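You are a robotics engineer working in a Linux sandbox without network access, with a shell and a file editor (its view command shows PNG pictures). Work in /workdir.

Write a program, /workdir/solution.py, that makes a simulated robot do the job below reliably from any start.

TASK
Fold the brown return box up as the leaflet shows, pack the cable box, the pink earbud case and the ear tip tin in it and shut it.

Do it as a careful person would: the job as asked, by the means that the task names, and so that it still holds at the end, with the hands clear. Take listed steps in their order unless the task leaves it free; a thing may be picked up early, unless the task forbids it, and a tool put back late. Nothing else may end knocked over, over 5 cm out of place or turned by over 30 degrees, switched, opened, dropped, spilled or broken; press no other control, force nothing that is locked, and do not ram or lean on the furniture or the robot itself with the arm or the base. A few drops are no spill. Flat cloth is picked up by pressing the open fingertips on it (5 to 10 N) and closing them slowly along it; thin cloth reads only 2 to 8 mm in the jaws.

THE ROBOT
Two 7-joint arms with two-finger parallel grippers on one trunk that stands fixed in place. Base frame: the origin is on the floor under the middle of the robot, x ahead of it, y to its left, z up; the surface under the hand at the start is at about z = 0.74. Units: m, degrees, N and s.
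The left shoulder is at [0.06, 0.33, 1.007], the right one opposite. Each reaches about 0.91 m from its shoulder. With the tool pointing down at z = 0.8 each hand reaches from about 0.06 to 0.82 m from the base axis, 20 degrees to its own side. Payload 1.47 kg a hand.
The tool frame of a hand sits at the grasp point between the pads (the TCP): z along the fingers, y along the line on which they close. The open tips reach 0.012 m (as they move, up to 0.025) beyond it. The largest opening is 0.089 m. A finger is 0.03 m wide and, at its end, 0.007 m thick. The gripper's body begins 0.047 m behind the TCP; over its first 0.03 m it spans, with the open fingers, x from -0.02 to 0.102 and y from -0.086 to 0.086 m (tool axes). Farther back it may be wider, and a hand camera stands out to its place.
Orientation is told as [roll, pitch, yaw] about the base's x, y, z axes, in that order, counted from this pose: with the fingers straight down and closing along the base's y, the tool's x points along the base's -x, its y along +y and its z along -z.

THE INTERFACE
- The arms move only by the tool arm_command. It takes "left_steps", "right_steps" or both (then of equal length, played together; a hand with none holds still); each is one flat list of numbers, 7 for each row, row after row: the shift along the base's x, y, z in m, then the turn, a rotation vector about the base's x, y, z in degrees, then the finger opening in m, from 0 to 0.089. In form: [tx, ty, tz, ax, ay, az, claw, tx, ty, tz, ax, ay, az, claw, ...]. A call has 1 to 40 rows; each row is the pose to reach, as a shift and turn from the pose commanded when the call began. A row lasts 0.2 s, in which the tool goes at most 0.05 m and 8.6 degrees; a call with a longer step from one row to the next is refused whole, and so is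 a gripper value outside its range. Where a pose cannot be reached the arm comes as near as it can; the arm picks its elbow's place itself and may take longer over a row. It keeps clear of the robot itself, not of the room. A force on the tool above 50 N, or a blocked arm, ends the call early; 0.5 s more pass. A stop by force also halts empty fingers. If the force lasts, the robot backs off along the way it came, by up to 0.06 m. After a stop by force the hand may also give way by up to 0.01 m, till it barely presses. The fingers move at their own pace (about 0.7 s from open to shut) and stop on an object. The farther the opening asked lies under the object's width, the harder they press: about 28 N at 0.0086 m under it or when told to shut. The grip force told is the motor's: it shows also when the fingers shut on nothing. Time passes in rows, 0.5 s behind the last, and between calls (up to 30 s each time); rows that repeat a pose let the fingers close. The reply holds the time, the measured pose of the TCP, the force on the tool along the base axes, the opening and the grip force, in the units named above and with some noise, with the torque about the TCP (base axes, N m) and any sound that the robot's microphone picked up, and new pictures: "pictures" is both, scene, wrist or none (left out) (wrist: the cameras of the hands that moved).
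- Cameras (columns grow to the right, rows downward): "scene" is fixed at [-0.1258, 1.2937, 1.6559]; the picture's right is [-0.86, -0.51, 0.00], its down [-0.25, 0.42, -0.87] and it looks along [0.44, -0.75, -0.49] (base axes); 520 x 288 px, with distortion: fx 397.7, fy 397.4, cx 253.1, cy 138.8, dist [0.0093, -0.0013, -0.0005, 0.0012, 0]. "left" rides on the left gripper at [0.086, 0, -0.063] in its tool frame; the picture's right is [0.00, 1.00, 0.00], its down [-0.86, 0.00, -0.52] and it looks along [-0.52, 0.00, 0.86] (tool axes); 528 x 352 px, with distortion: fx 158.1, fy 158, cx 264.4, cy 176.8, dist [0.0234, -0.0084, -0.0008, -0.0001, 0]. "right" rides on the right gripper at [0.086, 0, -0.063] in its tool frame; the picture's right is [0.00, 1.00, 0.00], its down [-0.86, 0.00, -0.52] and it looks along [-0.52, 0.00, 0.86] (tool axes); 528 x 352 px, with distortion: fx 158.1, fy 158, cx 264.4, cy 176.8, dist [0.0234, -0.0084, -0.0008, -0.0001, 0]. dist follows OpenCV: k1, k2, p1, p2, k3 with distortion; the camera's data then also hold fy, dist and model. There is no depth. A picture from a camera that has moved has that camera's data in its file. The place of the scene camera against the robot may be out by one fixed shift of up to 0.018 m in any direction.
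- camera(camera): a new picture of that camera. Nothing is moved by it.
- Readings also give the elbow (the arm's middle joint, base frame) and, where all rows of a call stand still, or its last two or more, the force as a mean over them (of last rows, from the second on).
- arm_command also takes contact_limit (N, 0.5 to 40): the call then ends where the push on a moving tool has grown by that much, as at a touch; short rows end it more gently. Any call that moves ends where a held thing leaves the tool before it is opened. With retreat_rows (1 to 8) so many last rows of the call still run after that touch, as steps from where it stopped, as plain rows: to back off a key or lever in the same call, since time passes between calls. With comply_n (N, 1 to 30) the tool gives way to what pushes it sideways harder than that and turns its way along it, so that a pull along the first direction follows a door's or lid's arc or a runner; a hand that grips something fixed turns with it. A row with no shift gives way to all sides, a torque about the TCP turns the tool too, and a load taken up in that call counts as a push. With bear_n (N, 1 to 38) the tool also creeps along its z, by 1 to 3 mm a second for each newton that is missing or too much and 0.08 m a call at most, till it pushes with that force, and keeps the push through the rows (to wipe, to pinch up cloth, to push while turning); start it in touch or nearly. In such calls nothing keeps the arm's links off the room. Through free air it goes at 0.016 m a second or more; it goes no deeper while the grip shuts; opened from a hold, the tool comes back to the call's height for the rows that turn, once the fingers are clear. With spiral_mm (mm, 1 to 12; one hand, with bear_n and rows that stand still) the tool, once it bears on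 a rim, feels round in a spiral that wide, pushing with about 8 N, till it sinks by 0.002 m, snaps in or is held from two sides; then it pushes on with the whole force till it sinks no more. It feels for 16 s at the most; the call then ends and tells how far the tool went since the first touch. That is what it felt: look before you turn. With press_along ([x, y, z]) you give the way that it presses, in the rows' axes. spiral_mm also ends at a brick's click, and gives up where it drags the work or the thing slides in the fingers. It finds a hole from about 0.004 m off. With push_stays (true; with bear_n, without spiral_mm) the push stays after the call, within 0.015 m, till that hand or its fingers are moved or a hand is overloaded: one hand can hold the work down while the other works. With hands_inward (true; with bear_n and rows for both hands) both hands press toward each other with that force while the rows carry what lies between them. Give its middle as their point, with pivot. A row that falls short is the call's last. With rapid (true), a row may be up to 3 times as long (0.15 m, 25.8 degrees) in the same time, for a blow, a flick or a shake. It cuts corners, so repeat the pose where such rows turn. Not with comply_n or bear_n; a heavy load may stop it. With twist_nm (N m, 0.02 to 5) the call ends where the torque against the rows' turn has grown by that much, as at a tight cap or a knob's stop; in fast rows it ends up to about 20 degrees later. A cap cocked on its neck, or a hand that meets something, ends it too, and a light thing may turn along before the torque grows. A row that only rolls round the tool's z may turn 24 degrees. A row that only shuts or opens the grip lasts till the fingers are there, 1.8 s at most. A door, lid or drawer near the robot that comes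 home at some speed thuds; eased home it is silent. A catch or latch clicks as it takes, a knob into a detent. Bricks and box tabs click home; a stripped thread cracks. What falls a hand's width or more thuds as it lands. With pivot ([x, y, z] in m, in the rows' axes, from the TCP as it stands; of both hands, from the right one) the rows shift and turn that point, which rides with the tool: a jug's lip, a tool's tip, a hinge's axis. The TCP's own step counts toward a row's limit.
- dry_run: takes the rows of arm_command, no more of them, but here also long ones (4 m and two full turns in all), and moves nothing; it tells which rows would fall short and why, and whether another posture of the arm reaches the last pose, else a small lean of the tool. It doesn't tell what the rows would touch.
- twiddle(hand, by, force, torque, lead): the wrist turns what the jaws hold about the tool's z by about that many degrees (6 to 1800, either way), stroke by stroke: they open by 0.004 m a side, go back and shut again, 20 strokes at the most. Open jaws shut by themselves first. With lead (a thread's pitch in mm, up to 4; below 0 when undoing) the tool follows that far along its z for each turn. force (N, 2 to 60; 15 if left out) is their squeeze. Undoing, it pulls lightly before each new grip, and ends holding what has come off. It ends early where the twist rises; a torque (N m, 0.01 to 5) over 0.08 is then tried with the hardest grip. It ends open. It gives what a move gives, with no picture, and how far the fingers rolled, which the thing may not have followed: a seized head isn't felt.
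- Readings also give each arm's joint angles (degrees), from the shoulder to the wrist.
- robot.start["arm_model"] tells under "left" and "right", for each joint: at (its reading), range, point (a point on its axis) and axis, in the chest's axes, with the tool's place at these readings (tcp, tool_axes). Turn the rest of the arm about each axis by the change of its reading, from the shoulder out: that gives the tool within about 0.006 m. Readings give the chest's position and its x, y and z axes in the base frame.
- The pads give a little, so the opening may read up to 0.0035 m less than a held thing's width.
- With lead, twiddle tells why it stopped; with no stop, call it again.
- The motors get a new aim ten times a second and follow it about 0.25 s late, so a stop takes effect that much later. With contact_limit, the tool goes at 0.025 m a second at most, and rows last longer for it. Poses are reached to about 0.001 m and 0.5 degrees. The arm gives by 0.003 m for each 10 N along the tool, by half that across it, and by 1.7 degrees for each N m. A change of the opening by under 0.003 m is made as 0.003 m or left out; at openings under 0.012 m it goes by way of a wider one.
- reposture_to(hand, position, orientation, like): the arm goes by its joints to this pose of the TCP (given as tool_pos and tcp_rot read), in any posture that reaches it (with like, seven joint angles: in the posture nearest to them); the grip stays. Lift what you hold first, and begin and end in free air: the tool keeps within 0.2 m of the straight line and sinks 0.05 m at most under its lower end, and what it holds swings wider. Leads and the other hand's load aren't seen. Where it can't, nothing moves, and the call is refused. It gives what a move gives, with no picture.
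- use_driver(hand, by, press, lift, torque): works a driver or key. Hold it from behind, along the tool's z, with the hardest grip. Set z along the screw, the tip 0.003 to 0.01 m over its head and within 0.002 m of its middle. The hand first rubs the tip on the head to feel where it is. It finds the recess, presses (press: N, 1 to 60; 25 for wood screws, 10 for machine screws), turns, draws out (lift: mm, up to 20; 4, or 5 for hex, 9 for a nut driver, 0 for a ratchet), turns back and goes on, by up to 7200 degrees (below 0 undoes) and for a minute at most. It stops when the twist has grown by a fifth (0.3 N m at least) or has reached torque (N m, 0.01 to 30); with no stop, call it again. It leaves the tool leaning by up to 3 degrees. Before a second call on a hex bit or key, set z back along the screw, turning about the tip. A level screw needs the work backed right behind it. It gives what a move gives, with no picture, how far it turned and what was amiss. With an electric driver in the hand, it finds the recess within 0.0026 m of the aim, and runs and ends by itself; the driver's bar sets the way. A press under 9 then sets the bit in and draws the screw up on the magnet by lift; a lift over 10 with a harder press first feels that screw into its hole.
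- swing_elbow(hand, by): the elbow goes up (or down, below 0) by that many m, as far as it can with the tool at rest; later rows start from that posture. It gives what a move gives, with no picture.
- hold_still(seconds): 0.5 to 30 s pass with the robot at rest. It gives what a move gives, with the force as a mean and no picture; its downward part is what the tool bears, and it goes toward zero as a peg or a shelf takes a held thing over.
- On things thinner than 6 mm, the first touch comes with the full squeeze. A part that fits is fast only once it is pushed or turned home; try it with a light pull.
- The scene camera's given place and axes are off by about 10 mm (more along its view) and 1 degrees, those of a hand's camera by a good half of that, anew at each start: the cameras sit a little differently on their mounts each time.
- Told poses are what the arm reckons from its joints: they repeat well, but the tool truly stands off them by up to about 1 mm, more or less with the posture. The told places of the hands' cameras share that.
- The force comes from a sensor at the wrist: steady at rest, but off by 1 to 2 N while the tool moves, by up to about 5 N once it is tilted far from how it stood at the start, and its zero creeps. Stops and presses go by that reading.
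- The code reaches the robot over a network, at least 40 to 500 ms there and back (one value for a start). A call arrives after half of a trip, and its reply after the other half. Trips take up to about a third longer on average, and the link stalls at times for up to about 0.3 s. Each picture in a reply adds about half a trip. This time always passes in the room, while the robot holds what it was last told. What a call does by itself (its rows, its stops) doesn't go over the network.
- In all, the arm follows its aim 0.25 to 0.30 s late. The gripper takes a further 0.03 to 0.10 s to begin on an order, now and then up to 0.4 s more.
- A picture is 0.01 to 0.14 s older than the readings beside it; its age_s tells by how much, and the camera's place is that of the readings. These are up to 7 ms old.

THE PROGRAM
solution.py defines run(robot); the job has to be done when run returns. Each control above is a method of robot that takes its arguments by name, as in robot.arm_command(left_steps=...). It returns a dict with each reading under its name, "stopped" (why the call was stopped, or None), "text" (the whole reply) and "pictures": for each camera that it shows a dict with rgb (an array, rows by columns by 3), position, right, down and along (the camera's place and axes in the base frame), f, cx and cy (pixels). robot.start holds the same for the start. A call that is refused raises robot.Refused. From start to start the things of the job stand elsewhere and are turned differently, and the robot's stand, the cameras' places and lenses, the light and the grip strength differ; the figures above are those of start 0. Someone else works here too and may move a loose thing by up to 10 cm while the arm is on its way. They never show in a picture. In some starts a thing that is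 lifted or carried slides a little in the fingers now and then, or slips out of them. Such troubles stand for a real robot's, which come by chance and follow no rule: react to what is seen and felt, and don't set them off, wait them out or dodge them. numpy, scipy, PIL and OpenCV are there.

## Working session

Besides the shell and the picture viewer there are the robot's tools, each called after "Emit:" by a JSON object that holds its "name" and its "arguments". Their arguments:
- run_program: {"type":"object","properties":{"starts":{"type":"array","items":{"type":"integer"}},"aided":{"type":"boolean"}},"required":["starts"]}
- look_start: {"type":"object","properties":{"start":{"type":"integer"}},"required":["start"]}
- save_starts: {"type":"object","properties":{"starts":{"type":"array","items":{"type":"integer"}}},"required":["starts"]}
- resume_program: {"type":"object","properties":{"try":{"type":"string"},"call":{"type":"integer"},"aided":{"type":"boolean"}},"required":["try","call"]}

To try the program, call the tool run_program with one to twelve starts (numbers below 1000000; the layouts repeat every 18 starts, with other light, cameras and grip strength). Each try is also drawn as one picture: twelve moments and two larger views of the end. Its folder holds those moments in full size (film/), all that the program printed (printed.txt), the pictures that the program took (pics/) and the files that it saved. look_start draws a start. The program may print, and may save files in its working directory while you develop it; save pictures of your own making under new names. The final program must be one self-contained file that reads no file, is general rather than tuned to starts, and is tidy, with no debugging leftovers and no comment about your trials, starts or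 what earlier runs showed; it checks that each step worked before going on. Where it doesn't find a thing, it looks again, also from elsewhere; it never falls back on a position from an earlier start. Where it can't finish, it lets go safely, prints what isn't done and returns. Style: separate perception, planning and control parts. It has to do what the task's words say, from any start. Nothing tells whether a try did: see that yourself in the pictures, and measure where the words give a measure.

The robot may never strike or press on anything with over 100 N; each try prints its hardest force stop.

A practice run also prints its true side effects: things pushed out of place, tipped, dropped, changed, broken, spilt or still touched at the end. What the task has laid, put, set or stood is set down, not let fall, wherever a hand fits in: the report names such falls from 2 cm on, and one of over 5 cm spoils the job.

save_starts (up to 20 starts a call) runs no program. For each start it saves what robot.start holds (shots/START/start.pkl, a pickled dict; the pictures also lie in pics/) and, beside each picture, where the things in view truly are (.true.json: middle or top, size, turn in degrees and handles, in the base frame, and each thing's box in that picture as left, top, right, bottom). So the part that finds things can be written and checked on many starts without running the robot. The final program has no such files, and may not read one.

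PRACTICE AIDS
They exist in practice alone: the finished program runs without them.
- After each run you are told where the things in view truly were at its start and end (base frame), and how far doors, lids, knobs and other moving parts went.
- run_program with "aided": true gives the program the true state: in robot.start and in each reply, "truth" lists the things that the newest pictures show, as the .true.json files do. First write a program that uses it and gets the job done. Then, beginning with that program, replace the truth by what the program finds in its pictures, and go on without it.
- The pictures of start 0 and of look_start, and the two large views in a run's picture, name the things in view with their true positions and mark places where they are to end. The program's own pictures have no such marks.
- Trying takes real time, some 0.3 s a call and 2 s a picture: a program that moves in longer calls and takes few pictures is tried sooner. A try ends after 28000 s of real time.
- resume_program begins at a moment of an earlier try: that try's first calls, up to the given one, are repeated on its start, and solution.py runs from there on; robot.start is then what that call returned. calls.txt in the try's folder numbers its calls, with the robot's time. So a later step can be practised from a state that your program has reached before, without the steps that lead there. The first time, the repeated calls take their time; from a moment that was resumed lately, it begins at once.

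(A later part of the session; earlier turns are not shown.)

```bash
cd /workdir; ls; ls src dev; wc -l src/* dev/*.py; cat src/a_geometry.py
```

```text
dev
last.sh
pics
runs
shots
solution.py
src
start0
v
dev:
__pycache__
geo0.py
kin.py
lay.py
lib.py
mock.py
outline_fit.py
poses.json
reach.py
show.py
sim.py
st_ears.pkl
st_front.pkl
st_fup.pkl
st_sides.pkl
steps.py
t1.py
t2.py
tp.py
vis.py

src:
a_geometry.py
b_perception.py
  256 src/a_geometry.py
  380 src/b_perception.py
   27 dev/geo0.py
   40 dev/kin.py
   28 dev/lay.py
  166 dev/lib.py
   28 dev/mock.py
   58 dev/outline_fit.py
   30 dev/reach.py
   10 dev/show.py
  176 dev/sim.py
  286 dev/steps.py
    5 dev/t1.py
   10 dev/t2.py
   27 dev/tp.py
   21 dev/vis.py
 1548 total
"""Fold the return box as the leaflet shows, pack three things in it and shut it.

Lengths are in mm and angles in degrees.  Places are in the base axes with z = 0 on the desk,
or in the box's own axes: u from the front wall to the lid, v to the left of that, z up.
The file has five parts: geometry, perception, planning, control and the job itself.
"""
import re
from dataclasses import dataclass, field, replace

import cv2
import numpy as np
from scipy.optimize import least_squares
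from scipy.spatial.transform import Rotation


# ======================================================================================
# Geometry: poses, the hands, the box and the things to pack
# ======================================================================================

DESK = np.array([0.0, 0.0, 740.0])
X, Y, Z = np.eye(3)
FINGERS_DOWN = np.diag([-1.0, 1.0, -1.0])
HANDS = ("left", "right")
SIGN = {"left": 1, "right": -1}
OTHER = {"left": "right", "right": "left"}
WIDE = 89.0


class Trouble(Exception):
    """A step did not work."""


def sin(angle):
    return np.sin(np.radians(angle))


def cos(angle):
    return np.cos(np.radians(angle))


def wrap(angle, middle=0.0, period=360.0):
    return (angle - middle + period / 2) % period - period / 2 + middle


def unit(vector):
    return np.asarray(vector, float) / np.linalg.norm(vector)


def spin(axis, angle):
    return Rotation.from_rotvec(unit(axis) * angle, degrees=True).as_matrix()


def angle_between(first, second):
    return np.degrees(Rotation.from_matrix(second @ first.T).magnitude())


def facing(yaw, lean=0.0, toward=X):
    """Tool axes at this yaw, with the top of the tool leaning toward a level direction."""
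    return spin(np.cross(Z, toward), lean) @ spin(Z, yaw) @ FINGERS_DOWN


def finger_reach(opening):
    """How far the fingertips stand beyond the TCP."""
    return np.sqrt(55.0 ** 2 - (opening / 2 - 9.0) ** 2) - 30.04


@dataclass(frozen=True)
class Pose:
    """Place of the TCP, axes of the tool and opening of the fingers."""
    p: np.ndarray
    axes: np.ndarray
    opening: float

    def __add__(self, shift):
        return replace(self, p=self.p + shift)

    def __sub__(self, shift):
        return replace(self, p=self.p - shift)

    def opened(self, opening):
        return replace(self, opening=opening)

    def turned(self, rotation, about):
        return Pose(about + rotation @ (self.p - about), rotation @ self.axes, self.opening)

    def toward(self, goal, share):
        turn = Rotation.from_matrix(goal.axes @ self.axes.T).as_rotvec() * share
        return Pose(self.p + (goal.p - self.p) * share,
                    Rotation.from_rotvec(turn).as_matrix() @ self.axes,
                    self.opening + (goal.opening - self.opening) * share)

    def yaw(self):
        """The turn about the upright that is left once the lean is taken out."""
        m = self.axes @ FINGERS_DOWN
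        return np.degrees(np.arctan2(m[1, 0] - m[0, 1], m[0, 0] + m[1, 1]))


def tips_at(point, axes, opening=0.0, x=0.0, y=0.0):
    """The pose that puts the spot (x, y) of the plane of the fingertips at a point."""
    return Pose(np.asarray(point, float) - axes @ [x, y, finger_reach(opening)], axes, opening)


def pad_at(point, side, axes, opening):
    """The pose that puts the tip of the pad of the finger on that side at a point."""
    return tips_at(point, axes, opening, y=np.sign(axes[:, 1] @ side) * opening / 2)


def shoulder(hand):
    return np.array([60.0, 330.0 * SIGN[hand], 1007.0]) - DESK


def wrist(pose):
    return pose.p - 246.0 * pose.axes[:, 2]


def hand_balls(pose, camera=True):
    """Balls (x, y, z, radius) that cover a hand."""
    half, tip = pose.opening / 2, finger_reach(pose.opening)
    balls = [(4, 0, -165, 45), (0, 0, -210, 50), (-40, 0, -85, 26)]
    for side in (1, -1):
        balls += [(x, side * (half + 6), tip - back, 9) for x in (-7, 7) for back in (7, 20, 33)]
        balls += [(0, side * (half + 14), tip - 46, 16), (0, side * (half + 24), tip - 62, 17),
                  (0, side * (half + 62) / 2, tip / 2 - 76, 18), (2, side * 22, -76, 28),
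                  (2, side * 20, -118, 32)]
    if camera:
        balls += [(90, 0, -82, 27), (55, 0, -105, 18)]
    balls = np.array(balls, float)
    return np.c_[pose.p + balls[:, :3] @ pose.axes.T, balls[:, 3]]


CARD = 3.0


def _mirrored(half):
    return half + [(u, -v) for u, v in reversed(half)]


def _panels():
    """name: (parent, point on the hinge, way from the hinge to the free edge, flat outline)"""
    panels = {
        "floor": (None, (0, 0), X, _mirrored([(-61.5, 91.5), (61.6, 91.5)])),
        "front wall": ("floor", (-61.5, 0), -X, _mirrored([(-61.5, 93), (-111.5, 93)])),
        "wall top": ("front wall", (-111.5, 0), -X, _mirrored([(-111.5, 89), (-118.4, 89)])),
        "inner wall": ("wall top", (-118.4, 0), -X, _mirrored([(-118.4, 88.7), (-164.8, 86)])),
        "back wall": ("floor", (61.6, 0), X, _mirrored([(61.6, 91.5), (111.6, 91.5)])),
        "lid": ("back wall", (111.6, 0), X, _mirrored([(111.6, 86.9), (224.6, 86.9)])),
        "flap": ("lid", (224.6, 0), X, _mirrored([(224.6, 82.5), (267.8, 71.3)])),
    }
    wing = [(119.3, 86.9), (120.9, 94.8), (127, 103.8), (135.9, 112), (148.7, 120.5),
            (166, 129.3), (203.3, 129.3), (219.8, 86.9)]
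    ear = [(58.3, 94.7), (116.6, 94.7), (116.6, 129.7), (96.8, 139.7), (58.3, 139.7)]
    side = [(-58.3, 91.5), (58.3, 91.5), (58.3, 141.8), (-58.3, 141.8)]
    tab = [(-164.8, 35), (-167.7, 37), (-167.7, 66), (-164.8, 68)]
    for name, s in SIGN.items():
        panels[f"{name} tab"] = ("inner wall", (-164.8, 0), -X, [(u, s * v) for u, v in tab])
        panels[f"{name} wing"] = ("lid", (187, s * 86.9), s * Y, [(u, s * v) for u, v in wing])
        panels[f"{name} side"] = ("floor", (0, s * 91.5), s * Y, [(u, s * v) for u, v in side])
        for end, e in (("front", -1), ("back", 1)):
            panels[f"{name} {end} ear"] = (f"{name} side", (e * 58.3, 0), e * X,
                                           [(e * u, s * v) for u, v in ear])
    return panels


PANELS = _panels()
BACK_HINGE = np.array([61.6, 0.0, CARD / 2])


@dataclass(frozen=True)
class Box:
    """Where the box lies, how far its panels are folded and how far it is tipped on its back."""
    x: float
    y: float
    yaw: float
    folds: dict = field(default_factory=dict)
    tipped: float = 0.0

    @property
    def origin(self):
        return np.array([self.x, self.y, 0.0])

    @property
    def axes(self):
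        c, s = cos(self.yaw), sin(self.yaw)
        return np.array([[c, -s, 0], [s, c, 0], [0, 0, 1.0]])

    def point(self, local):
        return self.origin + np.asarray(local, float) @ self.axes.T

    def local(self, point):
        return (np.asarray(point, float) - self.origin) @ self.axes

    def pose(self, local):
        return Pose(self.point(local.p), self.axes @ local.axes, local.opening)

    def folded(self, folds):
        return replace(self, folds={**self.folds, **folds})

    def moved(self, dx, dy, turn=0.0):
        return replace(self, x=self.x + dx, y=self.y + dy, yaw=self.yaw + turn)

    def offset(self, other):
        """How far apart the two are, at the worse end of the blank."""
        ends = [[-165, 0, 0], [225, 0, 0]]
        return np.linalg.norm(self.point(ends) - other.point(ends), axis=1).max()

    def faces(self):
        """name: the corners of that panel's two faces, shaped (2, corners, 3)"""
        rotation = spin(Y, self.tipped)
        frames = {None: (self.axes @ rotation, self.point(BACK_HINGE - rotation @ BACK_HINGE))}
        faces = {}
        for name, (parent, hinge, way, outline) in PANELS.items():
            axes, origin = frames[parent]
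            if self.folds.get(name):
                rotation = spin(np.cross(way, Z), self.folds[name])
                pivot = np.array([*hinge, CARD / 2])
                axes, origin = axes @ rotation, origin + axes @ (pivot - rotation @ pivot)
            frames[name] = axes, origin
            corners = np.array([[(u, v, z) for u, v in outline] for z in (0.0, CARD)])
            faces[name] = origin + corners @ axes.T
        return faces


@dataclass(frozen=True)
class Thing:
    """A thing to pack: its size, how round its corners are and where it lies."""
    name: str
    length: float
    width: float
    height: float
    corner: float
    x: float = 0.0
    y: float = 0.0
    yaw: float = 0.0

    @property
    def foot(self):
        return np.array([self.x, self.y, 0.0])

    def at(self, x, y, yaw):
        return replace(self, x=x, y=y, yaw=yaw)

    def hull(self):
        """Points on the surface, enough to give the outline from any side."""
        around = np.arange(7.5, 360, 15)
        ring = np.c_[cos(around), sin(around), 0 * around]
        core = np.sign(ring) * [self.length / 2 - self.corner, self.width / 2 - self.corner, 0]
        bevel = self.height / 4 if self.corner < self.width / 2 else 1.0
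        levels = [(0, bevel), (bevel, 0), (self.height - bevel, 0), (self.height, bevel)]
        points = np.vstack([core + ring * max(self.corner - inset, 0) + z * Z for z, inset in levels])
        return self.foot + points @ spin(Z, self.yaw).T


CABLE_BOX = Thing("cable box", 56, 40, 18, 0)
EARBUD_CASE = Thing("earbud case", 58, 44, 23, 15)
TIN = Thing("ear tip tin", 39, 39, 17, 19.5)
THINGS = (EARBUD_CASE, TIN, CABLE_BOX)
```

```bash
cd /workdir; cat src/b_perception.py; cat dev/tp.py
```

```text
# ======================================================================================
# Perception: pictures of the hand cameras in, places of the box and the things out
# ======================================================================================

class Grid:
    """Square cells over a level rectangle; rows run along x and columns along y."""

    def __init__(self, low, high, cell):
        self.low, self.cell = np.array(low, float), cell
        xs, ys = (np.arange(a, b, cell) for a, b in zip(low, high))
        self.points = np.stack([*np.meshgrid(xs, ys, indexing="ij"), np.zeros((len(xs), len(ys)))], -1)
        self.shape = self.points.shape[:2]

    def index(self, points):
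        return (np.asarray(points)[..., :2] - self.low) / self.cell

    def read(self, values, points):
        cells = np.clip(np.round(self.index(points)).astype(int), 0, np.array(self.shape) - 1)
        return values[cells[..., 0], cells[..., 1]]

    def cover(self, outlines):
        return fill(self.shape, [self.index(points)[:, ::-1] for points in outlines])


DESK_GRID = Grid((60, -800), (1000, 640), 4.0)


def fill(shape, outlines):
    """Mask of the convex hulls of some sets of (column, row) points."""
    mask = np.zeros(shape, np.uint8)
    for points in outlines:
        hull = cv2.convexHull(np.round(np.clip(points, -4000, 4000) * 16).astype(np.int32))
        cv2.fillConvexPoly(mask, hull, 1, shift=4)
    return mask > 0


def grow(mask, radius):
    """The mask widened by so many cells, or narrowed for a radius below zero."""
    if radius < 0:
        return ~grow(~mask, -radius)
    return cv2.distanceTransform((~mask).astype(np.uint8), cv2.DIST_L2, 5) <= radius


def sample(image, pixels, mode=cv2.INTER_LINEAR):
    pixels = np.asarray(pixels, np.float32)
    return cv2.remap(image, pixels[..., 0], pixels[..., 1], mode)


class View:
    """One picture, freed of distortion and scaled in colour so that the dark mat reads 1."""

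    def __init__(self, picture, hand, robot_balls, mounts):
        self.hand, self.balls, self.mounts = hand, robot_balls, mounts
        self.focal = np.array([picture["f"], picture.get("fy", picture["f"])])
        self.middle = np.array([picture["cx"], picture["cy"]])
        self.told_origin = np.array(picture["position"]) * 1000 - DESK
        told_axes = np.array([picture[axis] for axis in ("right", "down", "along")]).T
        self.told_axes = Rotation.from_matrix(told_axes).as_matrix()
        lens = np.array([[self.focal[0], 0, self.middle[0]], [0, self.focal[1], self.middle[1]], [0, 0, 1]])
        dist = np.array(picture.get("dist", np.zeros(5)), float)
        rgb = np.asarray(picture["rgb"], np.float32)
        self.shape = rgb.shape[:2]
        self.inside = cv2.undistort(np.ones(self.shape, np.float32), lens, dist) > 0.99
        self.inside[:2] = self.inside[-2:] = self.inside[:, :2] = self.inside[:, -2:] = False
        self.pixels = np.stack(np.meshgrid(np.arange(self.shape[1]), np.arange(self.shape[0])), -1)
        self.mask_robot()
        rgb = cv2.undistort(rgb, lens, dist) + 1
        self.image = rgb / self._mat_colour(rgb)
        self._classify()

    def _mat_colour(self, rgb):
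        spot = self.on_level(self.pixels, 0)
        soft = cv2.blur(rgb, (5, 5))
        grey = (np.ptp(np.log(soft), axis=-1) < 0.35) & (soft[..., 1] > 20) & (soft[..., 1] < 130)
        near = (abs(spot[..., 0] - 550) < 220) & (abs(spot[..., 1]) < 450)
        chosen = grey & near & self.clear
        return np.median(soft[chosen if chosen.sum() > 500 else self.inside], axis=0)

    def _classify(self):
        soft = cv2.GaussianBlur(self.image, (0, 0), 0.9)
        red, green, blue = np.moveaxis(np.log(soft), -1, 0)
        warm, yellow = red - green, green - blue
        self.light = soft.mean(-1)
        self.grey = np.maximum(abs(warm), abs(yellow)) < 0.16
        self.mat = self.grey & (self.light > 0.6) & (self.light < 1.6)
        self.card = (yellow > 0.2) & (yellow < 1.0) & (warm > 0.1) & (warm > 0.34 * yellow) & (warm < 0.55)
        self.colours = {TIN.name: (yellow > 0.9) & (warm < 0.25 * yellow) & (self.light > 0.8),
                        EARBUD_CASE.name: (warm > 0.2) & (yellow < 0.12) & (yellow > -0.5 * warm - 0.12)
                        & (self.light > 1.2)}

    def mask_robot(self):
        """Mark the pixels in which no hand or arm can stand in the way."""
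        origin, _ = self.placement()
        rays = self.rays(self.pixels[::2, ::2])
        rays /= np.linalg.norm(rays, axis=-1, keepdims=True)
        margin = 3.0 if self.mounts[self.hand].any() else 8.0
        offsets = self.balls[:, :3] - origin
        reach = np.sqrt(np.maximum((offsets ** 2).sum(1) - (self.balls[:, 3] + margin) ** 2, 0))
        hidden = (rays @ offsets.T > reach).any(-1).astype(np.uint8)
        self.clear = self.inside & (cv2.resize(hidden, self.shape[::-1], interpolation=cv2.INTER_NEAREST) == 0)

    def placement(self, mount=None):
        """The camera's true place and axes, given how it sits on its mount."""
        mount = self.mounts[self.hand] if mount is None else mount
        turn = Rotation.from_rotvec(mount[3:], degrees=True).as_matrix()
        return self.told_origin + self.told_axes @ mount[:3], self.told_axes @ turn

    def project(self, points, mount=None):
        origin, axes = self.placement(mount)
        local = (points - origin) @ axes
        return local[..., :2] / np.maximum(local[..., 2:], 1.0) * self.focal + self.middle

    def rays(self, pixels):
        flat = (pixels - self.middle) / self.focal
        return np.concatenate([flat, np.ones_like(flat[..., :1])], -1) @ self.placement()[1].T

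    def on_level(self, pixels, height):
        origin, rays = self.placement()[0], self.rays(pixels)
        return origin + rays * (height - origin[2]) / np.minimum(rays[..., 2:], -1e-3)

    def shadow(self, points):
        """Where the camera sees these points against the desk."""
        origin = self.placement()[0]
        return origin + (points - origin) * origin[2] / np.maximum(origin[2] - points[..., 2:], 1.0)

    def from_above(self, layer, grid, height=0.0):
        return sample(np.asarray(layer, np.float32), self.project(grid.points + height * Z))

    def weight(self, grid, height=0.0):
        """How well each cell is seen: 1 straight under the camera, 0 where it is hidden."""
        offset = grid.points + height * Z - self.placement()[0]
        steepness = offset[..., 2] ** 2 / (offset ** 2).sum(-1)
        return steepness * (self.from_above(self.clear, grid, height) > 0.99)

    def silhouette(self, box):
        return fill(self.shape, [self.project(f.reshape(-1, 3)) for f in box.faces().values()])


class Outline:
    """Points on the rim of a modelled box, each matched to an edge in one picture."""

    def __init__(self, view, box, span):
        self.view = view
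        faces = box.faces()
        corners = np.vstack([face.reshape(-1, 3) for face in faces.values()])
        self.first, self.second, self.share, self.normals = self._rim(faces)
        start = view.project(self.points(corners))
        steps = np.arange(-span - 3, span + 3.01, 0.5)
        line = start[:, None] + steps[:, None] * self.normals[:, None]
        body = view.silhouette(box).astype(np.uint8)
        usable = (sample(view.clear.astype(np.uint8), line, cv2.INTER_NEAREST) > 0).all(1)
        usable &= ~(sample(body, line[:, steps >= 1.5], cv2.INTER_NEAREST) > 0)[:, :8].any(1)
        self.expected = int(usable.sum())

        colour = sample(view.image, line)
        level = colour[..., 0] - 0.6 * colour[..., 2]
        card = sample(view.card.astype(np.float32), line)
        drop = level[:, 4:-8] - level[:, 8:-4]
        drop *= (card[:, :-12] > 0.5) & (card[:, 12:] < 0.5)
        best = drop.argmax(1)
        rows = np.arange(len(best))
        near = np.clip(best[:, None] + np.arange(-2, 3), 0, drop.shape[1] - 1)
        mass = np.maximum((level[:, 4:-8] - level[:, 8:-4])[rows[:, None], near], 1e-6)
        found = (steps[6:-6][near] * mass).sum(1) / mass.sum(1)
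        keep = usable & (drop[rows, best] > 0.15)
        self.targets = (start + found[:, None] * self.normals)[keep]
        self.first, self.second, self.share, self.normals = (
            part[keep] for part in (self.first, self.second, self.share, self.normals))

    def _rim(self, faces):
        """Along each edge of each panel, the face that sticks out farther in the picture."""
        parts, base = [], 0
        for face in faces.values():
            count = face.shape[1]
            pixels = self.view.project(face)
            for a in range(count):
                b = (a + 1) % count
                along = (pixels[:, b] - pixels[:, a]).mean(0)
                number = int(min(np.linalg.norm(along) / 3, np.linalg.norm(face[0, b] - face[0, a]) / 4))
                if number < 2:
                    continue
                normal = unit([along[1], -along[0]])
                outward = (pixels[:, [a, b]].mean(1) - pixels.mean((0, 1))) @ normal
                sign = np.sign(outward.sum())
                start = base + count * int(np.argmax(outward * sign))
                parts += [(start + a, start + b, (k + 1) / (number + 1), *(normal * sign)) for k in range(number)]
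            base += 2 * count
        parts = np.array(parts or [(0, 0, 0, 1, 0)])
        return parts[:, 0].astype(int), parts[:, 1].astype(int), parts[:, 2:3], parts[:, 3:]

    def points(self, corners):
        return corners[self.first] * (1 - self.share) + corners[self.second] * self.share

    def errors(self, corners, mount=None):
        return ((self.view.project(self.points(corners), mount) - self.targets) * self.normals).sum(1)


def fit_box(views, box, loose=(), calibrate=False, spans=(8, 4, 2.5)):
    """Fit the box's place and the folds named in `loose` to the edges in some pictures.

    With `calibrate` the cameras' mounts are fitted along with it.
    Gives the box and the share of its rim that was found where it belongs."""
    mounts = views[0].mounts
    hands = sorted({view.hand for view in views}) if calibrate else []
    spread = np.array([100, 100, 30] + [25] * len(loose) + [6, 6, 6, 0.7, 0.7, 0.7] * len(hands))

    def unpack(values):
        folds = {**box.folds, **dict(zip(loose, values[3:]))}
        tipped = folds["back wall"] if box.tipped and "back wall" in loose else box.tipped
        trial = Box(*values[:3], folds, tipped)
        return trial, dict(zip(hands, values[3 + len(loose):].reshape(-1, 6)))

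    def errors(values, outlines):
        trial, trial_mounts = unpack(values)
        corners = np.vstack([face.reshape(-1, 3) for face in trial.faces().values()])
        return np.concatenate([o.errors(corners, trial_mounts.get(o.view.hand)) for o in outlines])

    known = [box.x, box.y, box.yaw] + [box.folds.get(name, 0.0) for name in loose]
    prior = np.r_[known, np.zeros(6 * len(hands))]
    values = np.concatenate([known] + [mounts[hand] for hand in hands])
    for span in spans:
        outlines = [Outline(view, unpack(values)[0], span) for view in views]
        values = least_squares(lambda v: np.r_[errors(v, outlines), 1.5 * (v - prior) / spread], values,
                               loss="cauchy", f_scale=span / 4, x_scale=spread, max_nfev=15).x
        mounts.update(unpack(values)[1])
    expected = max(sum(outline.expected for outline in outlines), 60)
    return unpack(values)[0], (abs(errors(values, outlines)) < 1.3).sum() / expected


def search_box(views, box, turns):
    """The place on the desk, at one of some turns, where the box's shape best covers card."""
    evidence = sum(view.weight(DESK_GRID) * (2 * view.from_above(view.card, DESK_GRID) - 1) for view in views)
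    evidence = cv2.copyMakeBorder(evidence.astype(np.float32), 90, 90, 90, 90, cv2.BORDER_CONSTANT)
    patch = Grid((-360, -360), (361, 361), DESK_GRID.cell)
    best_score, best = -np.inf, box
    for turn in turns:
        trial = box.moved(0, 0, turn)
        shape = patch.cover([views[-1].shadow(f.reshape(-1, 3)) - trial.origin for f in trial.faces().values()])
        template = 1.4 * shape - 0.4 * grow(shape, 6)
        scores = cv2.matchTemplate(evidence, template.astype(np.float32), cv2.TM_CCORR)
        if scores.max() > best_score:
            x, y, _ = DESK_GRID.points[np.unravel_index(scores.argmax(), scores.shape)]
            best_score, best = scores.max(), replace(trial, x=x, y=y)
    return best


def fold_seen(view, box, name, angles):
    """Which of some angles of one panel fits the card in the picture best."""
    shapes = [view.silhouette(box.folded({name: angle})) for angle in angles]
    return angles[int(np.argmin([((shape != view.card) & view.clear).sum() for shape in shapes]))]


def _blobs(mask):
    count, labels = cv2.connectedComponents(mask.astype(np.uint8))
    sizes = np.bincount(labels.ravel())
    return [labels == k for k in range(1, count) if sizes[k] >= 25]


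def _sight_coloured(view, thing):
    """Fit the thing's outline to each patch of its colour; gives (misfit, thing) pairs."""
    around = np.arange(0, 360, 10)
    ways = np.array([cos(around), sin(around)])
    sightings = []
    for blob in _blobs(grow(grow(view.colours[thing.name], 2), -2) & view.clear):
        pixels = view.pixels[blob]
        spots = view.on_level(pixels, thing.height / 2)
        if not 0.7 < np.ptp(spots[:, :2] @ ways, axis=0).max() / thing.length < 1.7:
            continue
        whole = ~view.clear[tuple(np.clip(pixels[(pixels @ ways).argmax(0)] + np.round(2 * ways.T).astype(int),
                                          0, np.array(view.shape[::-1]) - 1).T[::-1])]
        if whole.sum() > 8:
            continue
        seen = (pixels @ ways).max(0)

        def errors(values):
            outline = (view.project(thing.at(*values[:3]).hull()) @ ways).max(0)
            return np.r_[(outline + values[3] - seen)[~whole], 0.5 * values[3]]

        fit = min((least_squares(errors, [*spots[:, :2].mean(0), yaw, 0.0], loss="soft_l1", diff_step=1e-3)
                   for yaw in (20.0, 80.0, 140.0)), key=lambda result: result.cost)
        scale = np.linalg.norm(spots.mean(0) - view.placement()[0]) / view.focal[0]
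        solid = blob.sum() / max(fill(view.shape, [pixels]).sum(), 1)
        misfit = (np.sqrt(np.mean(fit.fun ** 2)) + 0.3 * abs(fit.x[3])) * scale
        if misfit < 3.5 and solid > 0.55:
            sightings.append((misfit, thing.at(*fit.x[:3])))
    return sightings


def _sight_lettered(view, thing):
    """The cable box is as dark as the mat; it is told by the block of white print on its top."""
    x, y, height = view.placement()[0]
    reach = min(1.5 * height, 480)
    grid = Grid((x - reach, y - reach), (x + reach, y + reach), 1.5)
    light = view.from_above(view.light, grid, thing.height)
    grey = view.from_above(view.grey, grid, thing.height) > 0.5
    clear = view.weight(grid, thing.height) > 0
    ground = cv2.medianBlur(np.clip(light * 60, 0, 255).astype(np.uint8), 27) / 60
    excess = np.where(grey & clear & (ground < 1.7), light - ground, 0)
    count, labels, stats, _ = cv2.connectedComponentsWithStats(grow(grow(excess > 0.33, 3), -3).astype(np.uint8))
    sightings = []
    for k in np.flatnonzero((stats[:, 4] > 150) & (stats[:, 4] < 700)):
        cells = labels == k
        spots = grid.points[cells][:, :2]
        ink = np.maximum(excess[cells], 0)
        middle = np.average(spots, axis=0, weights=ink)
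        variances, axes = np.linalg.eigh(np.cov(spots.T, aweights=ink))
        across, along = np.sqrt(12 * variances)
        found = thing.at(*middle, np.degrees(np.arctan2(axes[1, 1], axes[0, 1])))
        ring = grow(cells, 6) & ~grow(cells, 3)
        dark = (grey & clear & (light < 1.7))[ring].mean()
        misfit = abs(along - 44) / 4 + abs(across - 19) / 3 + 10 * (1 - dark)
        if misfit < 3.5:
            sightings.append((misfit, found))
    return sightings


def find_thing(views, thing, near=None, within=150.0):
    """The best supported sighting of a thing in some pictures, or None."""
    sight = _sight_lettered if thing.name == CABLE_BOX.name else _sight_coloured
    sightings = []
    for view in views:
        for misfit, found in sight(view, thing):
            distance = np.linalg.norm(found.foot - view.placement()[0])
            if distance < 650 and (near is None or np.linalg.norm(found.foot - near) < within):
                sightings.append((found, 300 / distance / (1 + misfit)))

    def support(sighting):
        found, worth = sighting
        return worth + sum(w for other, w in sightings if np.linalg.norm(other.foot - found.foot) < 15)

    return max(sightings, key=support)[0] if sightings else None


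class DeskMap:
    """Which cells of the desk are bare mat, and which hold something that must be left alone."""

    def __init__(self, views, box, things):
        grid = DESK_GRID
        seen, mat, white = np.full((3, *grid.shape), 1e-6)
        for view in views:
            outlines = [f.reshape(-1, 3) for f in box.faces().values()] + [t.hull() for t in things]
            ours = grow(grid.cover([view.shadow(points) for points in outlines]), 2)
            weight = view.weight(grid) ** 2 * ~ours
            seen += weight
            mat += weight * view.from_above(view.mat, grid)
            white += weight * view.from_above(view.grey & (view.light >= 1.6), grid)
        unseen = seen < 0.01
        covered = unseen & grow(grid.cover(outlines), 8)
        bare = covered | (~unseen & (mat > 0.6 * seen))
        self.front = self._front_edge(bare | (white > 0.6 * seen), ~unseen, box)
        on_desk = grid.points[..., 0] > self.front
        clutter = cv2.blur((~bare).astype(np.float32), (3, 3)) > 0.3
        self.to_clutter = self._distance(clutter & (grid.points[..., 0] > self.front + 16))
        self.to_unsafe = self._distance(clutter | ~on_desk)

    @staticmethod
    def _distance(mask):
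        return cv2.distanceTransform((~mask).astype(np.uint8), cv2.DIST_L2, 5) * DESK_GRID.cell

    @staticmethod
    def _front_edge(level, seen, box):
        """The x at which the share of desk-like cells rises most, coming from the robot."""
        xs, ys = DESK_GRID.points[:, 0, 0], DESK_GRID.points[0, :, 1]
        rise = np.zeros(len(xs))
        columns = abs(ys - box.y) < 480
        for row in range(4, len(xs) - 4):
            both = seen[row - 3] & seen[row + 3] & columns
            rise[row] = level[row + 3, both].sum() - level[row - 3, both].sum()
        rise = np.convolve(rise * (xs < box.x - 30), np.ones(5), "same")
        return xs[rise.argmax()]

    def room(self, points):
        """Distance to the nearest thing that stands on the desk, or to the mat's side."""
        return DESK_GRID.read(self.to_clutter, points)

    def footing(self, points):
        """Like room, but the desk's front edge counts too."""
        return DESK_GRID.read(self.to_unsafe, points)
import sys,pickle,time,numpy as np,cv2
exec(open('/workdir/src/a_geometry.py').read()+open('/workdir/src/b_perception.py').read())
def pose_of(r,h): return Pose(np.array(r[h+'_tool_pos'])*1000-DESK,Rotation.from_euler('xyz',r[h+'_tcp_rot'],degrees=True).as_matrix()@FINGERS_DOWN,r[h+'_opening']*1000)
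def views_of(r,mounts):
    out=[]
    for h in HANDS:
        if h not in r['pictures']: continue
        o=pose_of(r,OTHER[h]); el=np.array(r[OTHER[h]+'_elbow'])*1000-DESK
        balls=np.vstack([hand_balls(pose_of(r,h),False),hand_balls(o)]+[[*(wrist(o)+(el-wrist(o))*t),65] for t in np.linspace(0,1,7)])
        out.append(View(r['pictures'][h],h,balls,mounts))
    return out
if __name__=='__main__':
  maps=[]
  for k in range(108,117):
    V=pickle.load(open(f'/workdir/runs/040_start{k}/survey.pkl','rb')); T={t['name']:t for v in V for t in v['truth']}
    t0=time.time(); M={h:np.zeros(6) for h in HANDS}; vs=[w for r in V for w in views_of(r,M)]
    t1=time.time(); b0=search_box(vs,Box(500,0,0),np.arange(0,360,5)); t2=time.time()
    b,q=fit_box(vs,b0,calibrate=True,spans=(10,6,3,2.5)); t3=time.time()
    for v in vs: v.mask_robot()
    tb=T['brown return box']; e=lambda b:np.round([b.x-tb['centre'][0]*1000,b.y-tb['centre'][1]*1000,wrap(b.yaw-tb['yaw']-90)],1)
    th=[find_thing(vs,t) for t in THINGS]; t4=time.time()
    er=[None if f is None else np.round([f.x-T[n]['centre'][0]*1000,f.y-T[n]['centre'][1]*1000,wrap(f.yaw-T[n]['yaw'],0,180)*(n!='ear tip tin')]).astype(int).tolist() for f,n in zip(th,('pink earbud case','ear tip tin','cable box'))]
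    D=DeskMap(vs,b,[t for t in th if t]); 
    print(k,e(b0),e(b),round(q,2),er,'front',D.front,'t',np.round(np.diff([t0,t1,t2,t3,t4,time.time()]),1))
    print('   ',M['left'].round(1),M['right'].round(1),'single',np.round([fit_box([v],b.moved(3,3,1))[0].offset(b) for v in vs],1))
    im=np.dstack([np.clip(D.to_unsafe*3,0,255),np.clip(D.to_clutter*3,0,255),255*DESK_GRID.cover([f.reshape(-1,3) for f in b.faces().values()]+[t.hull() for t in th if t])]).astype(np.uint8); maps.append(im[::-1,::-1])
  cv2.imwrite('/workdir/v/f.png',np.vstack([np.hstack(maps[i:i+3]) for i in (0,3,6)]))
```

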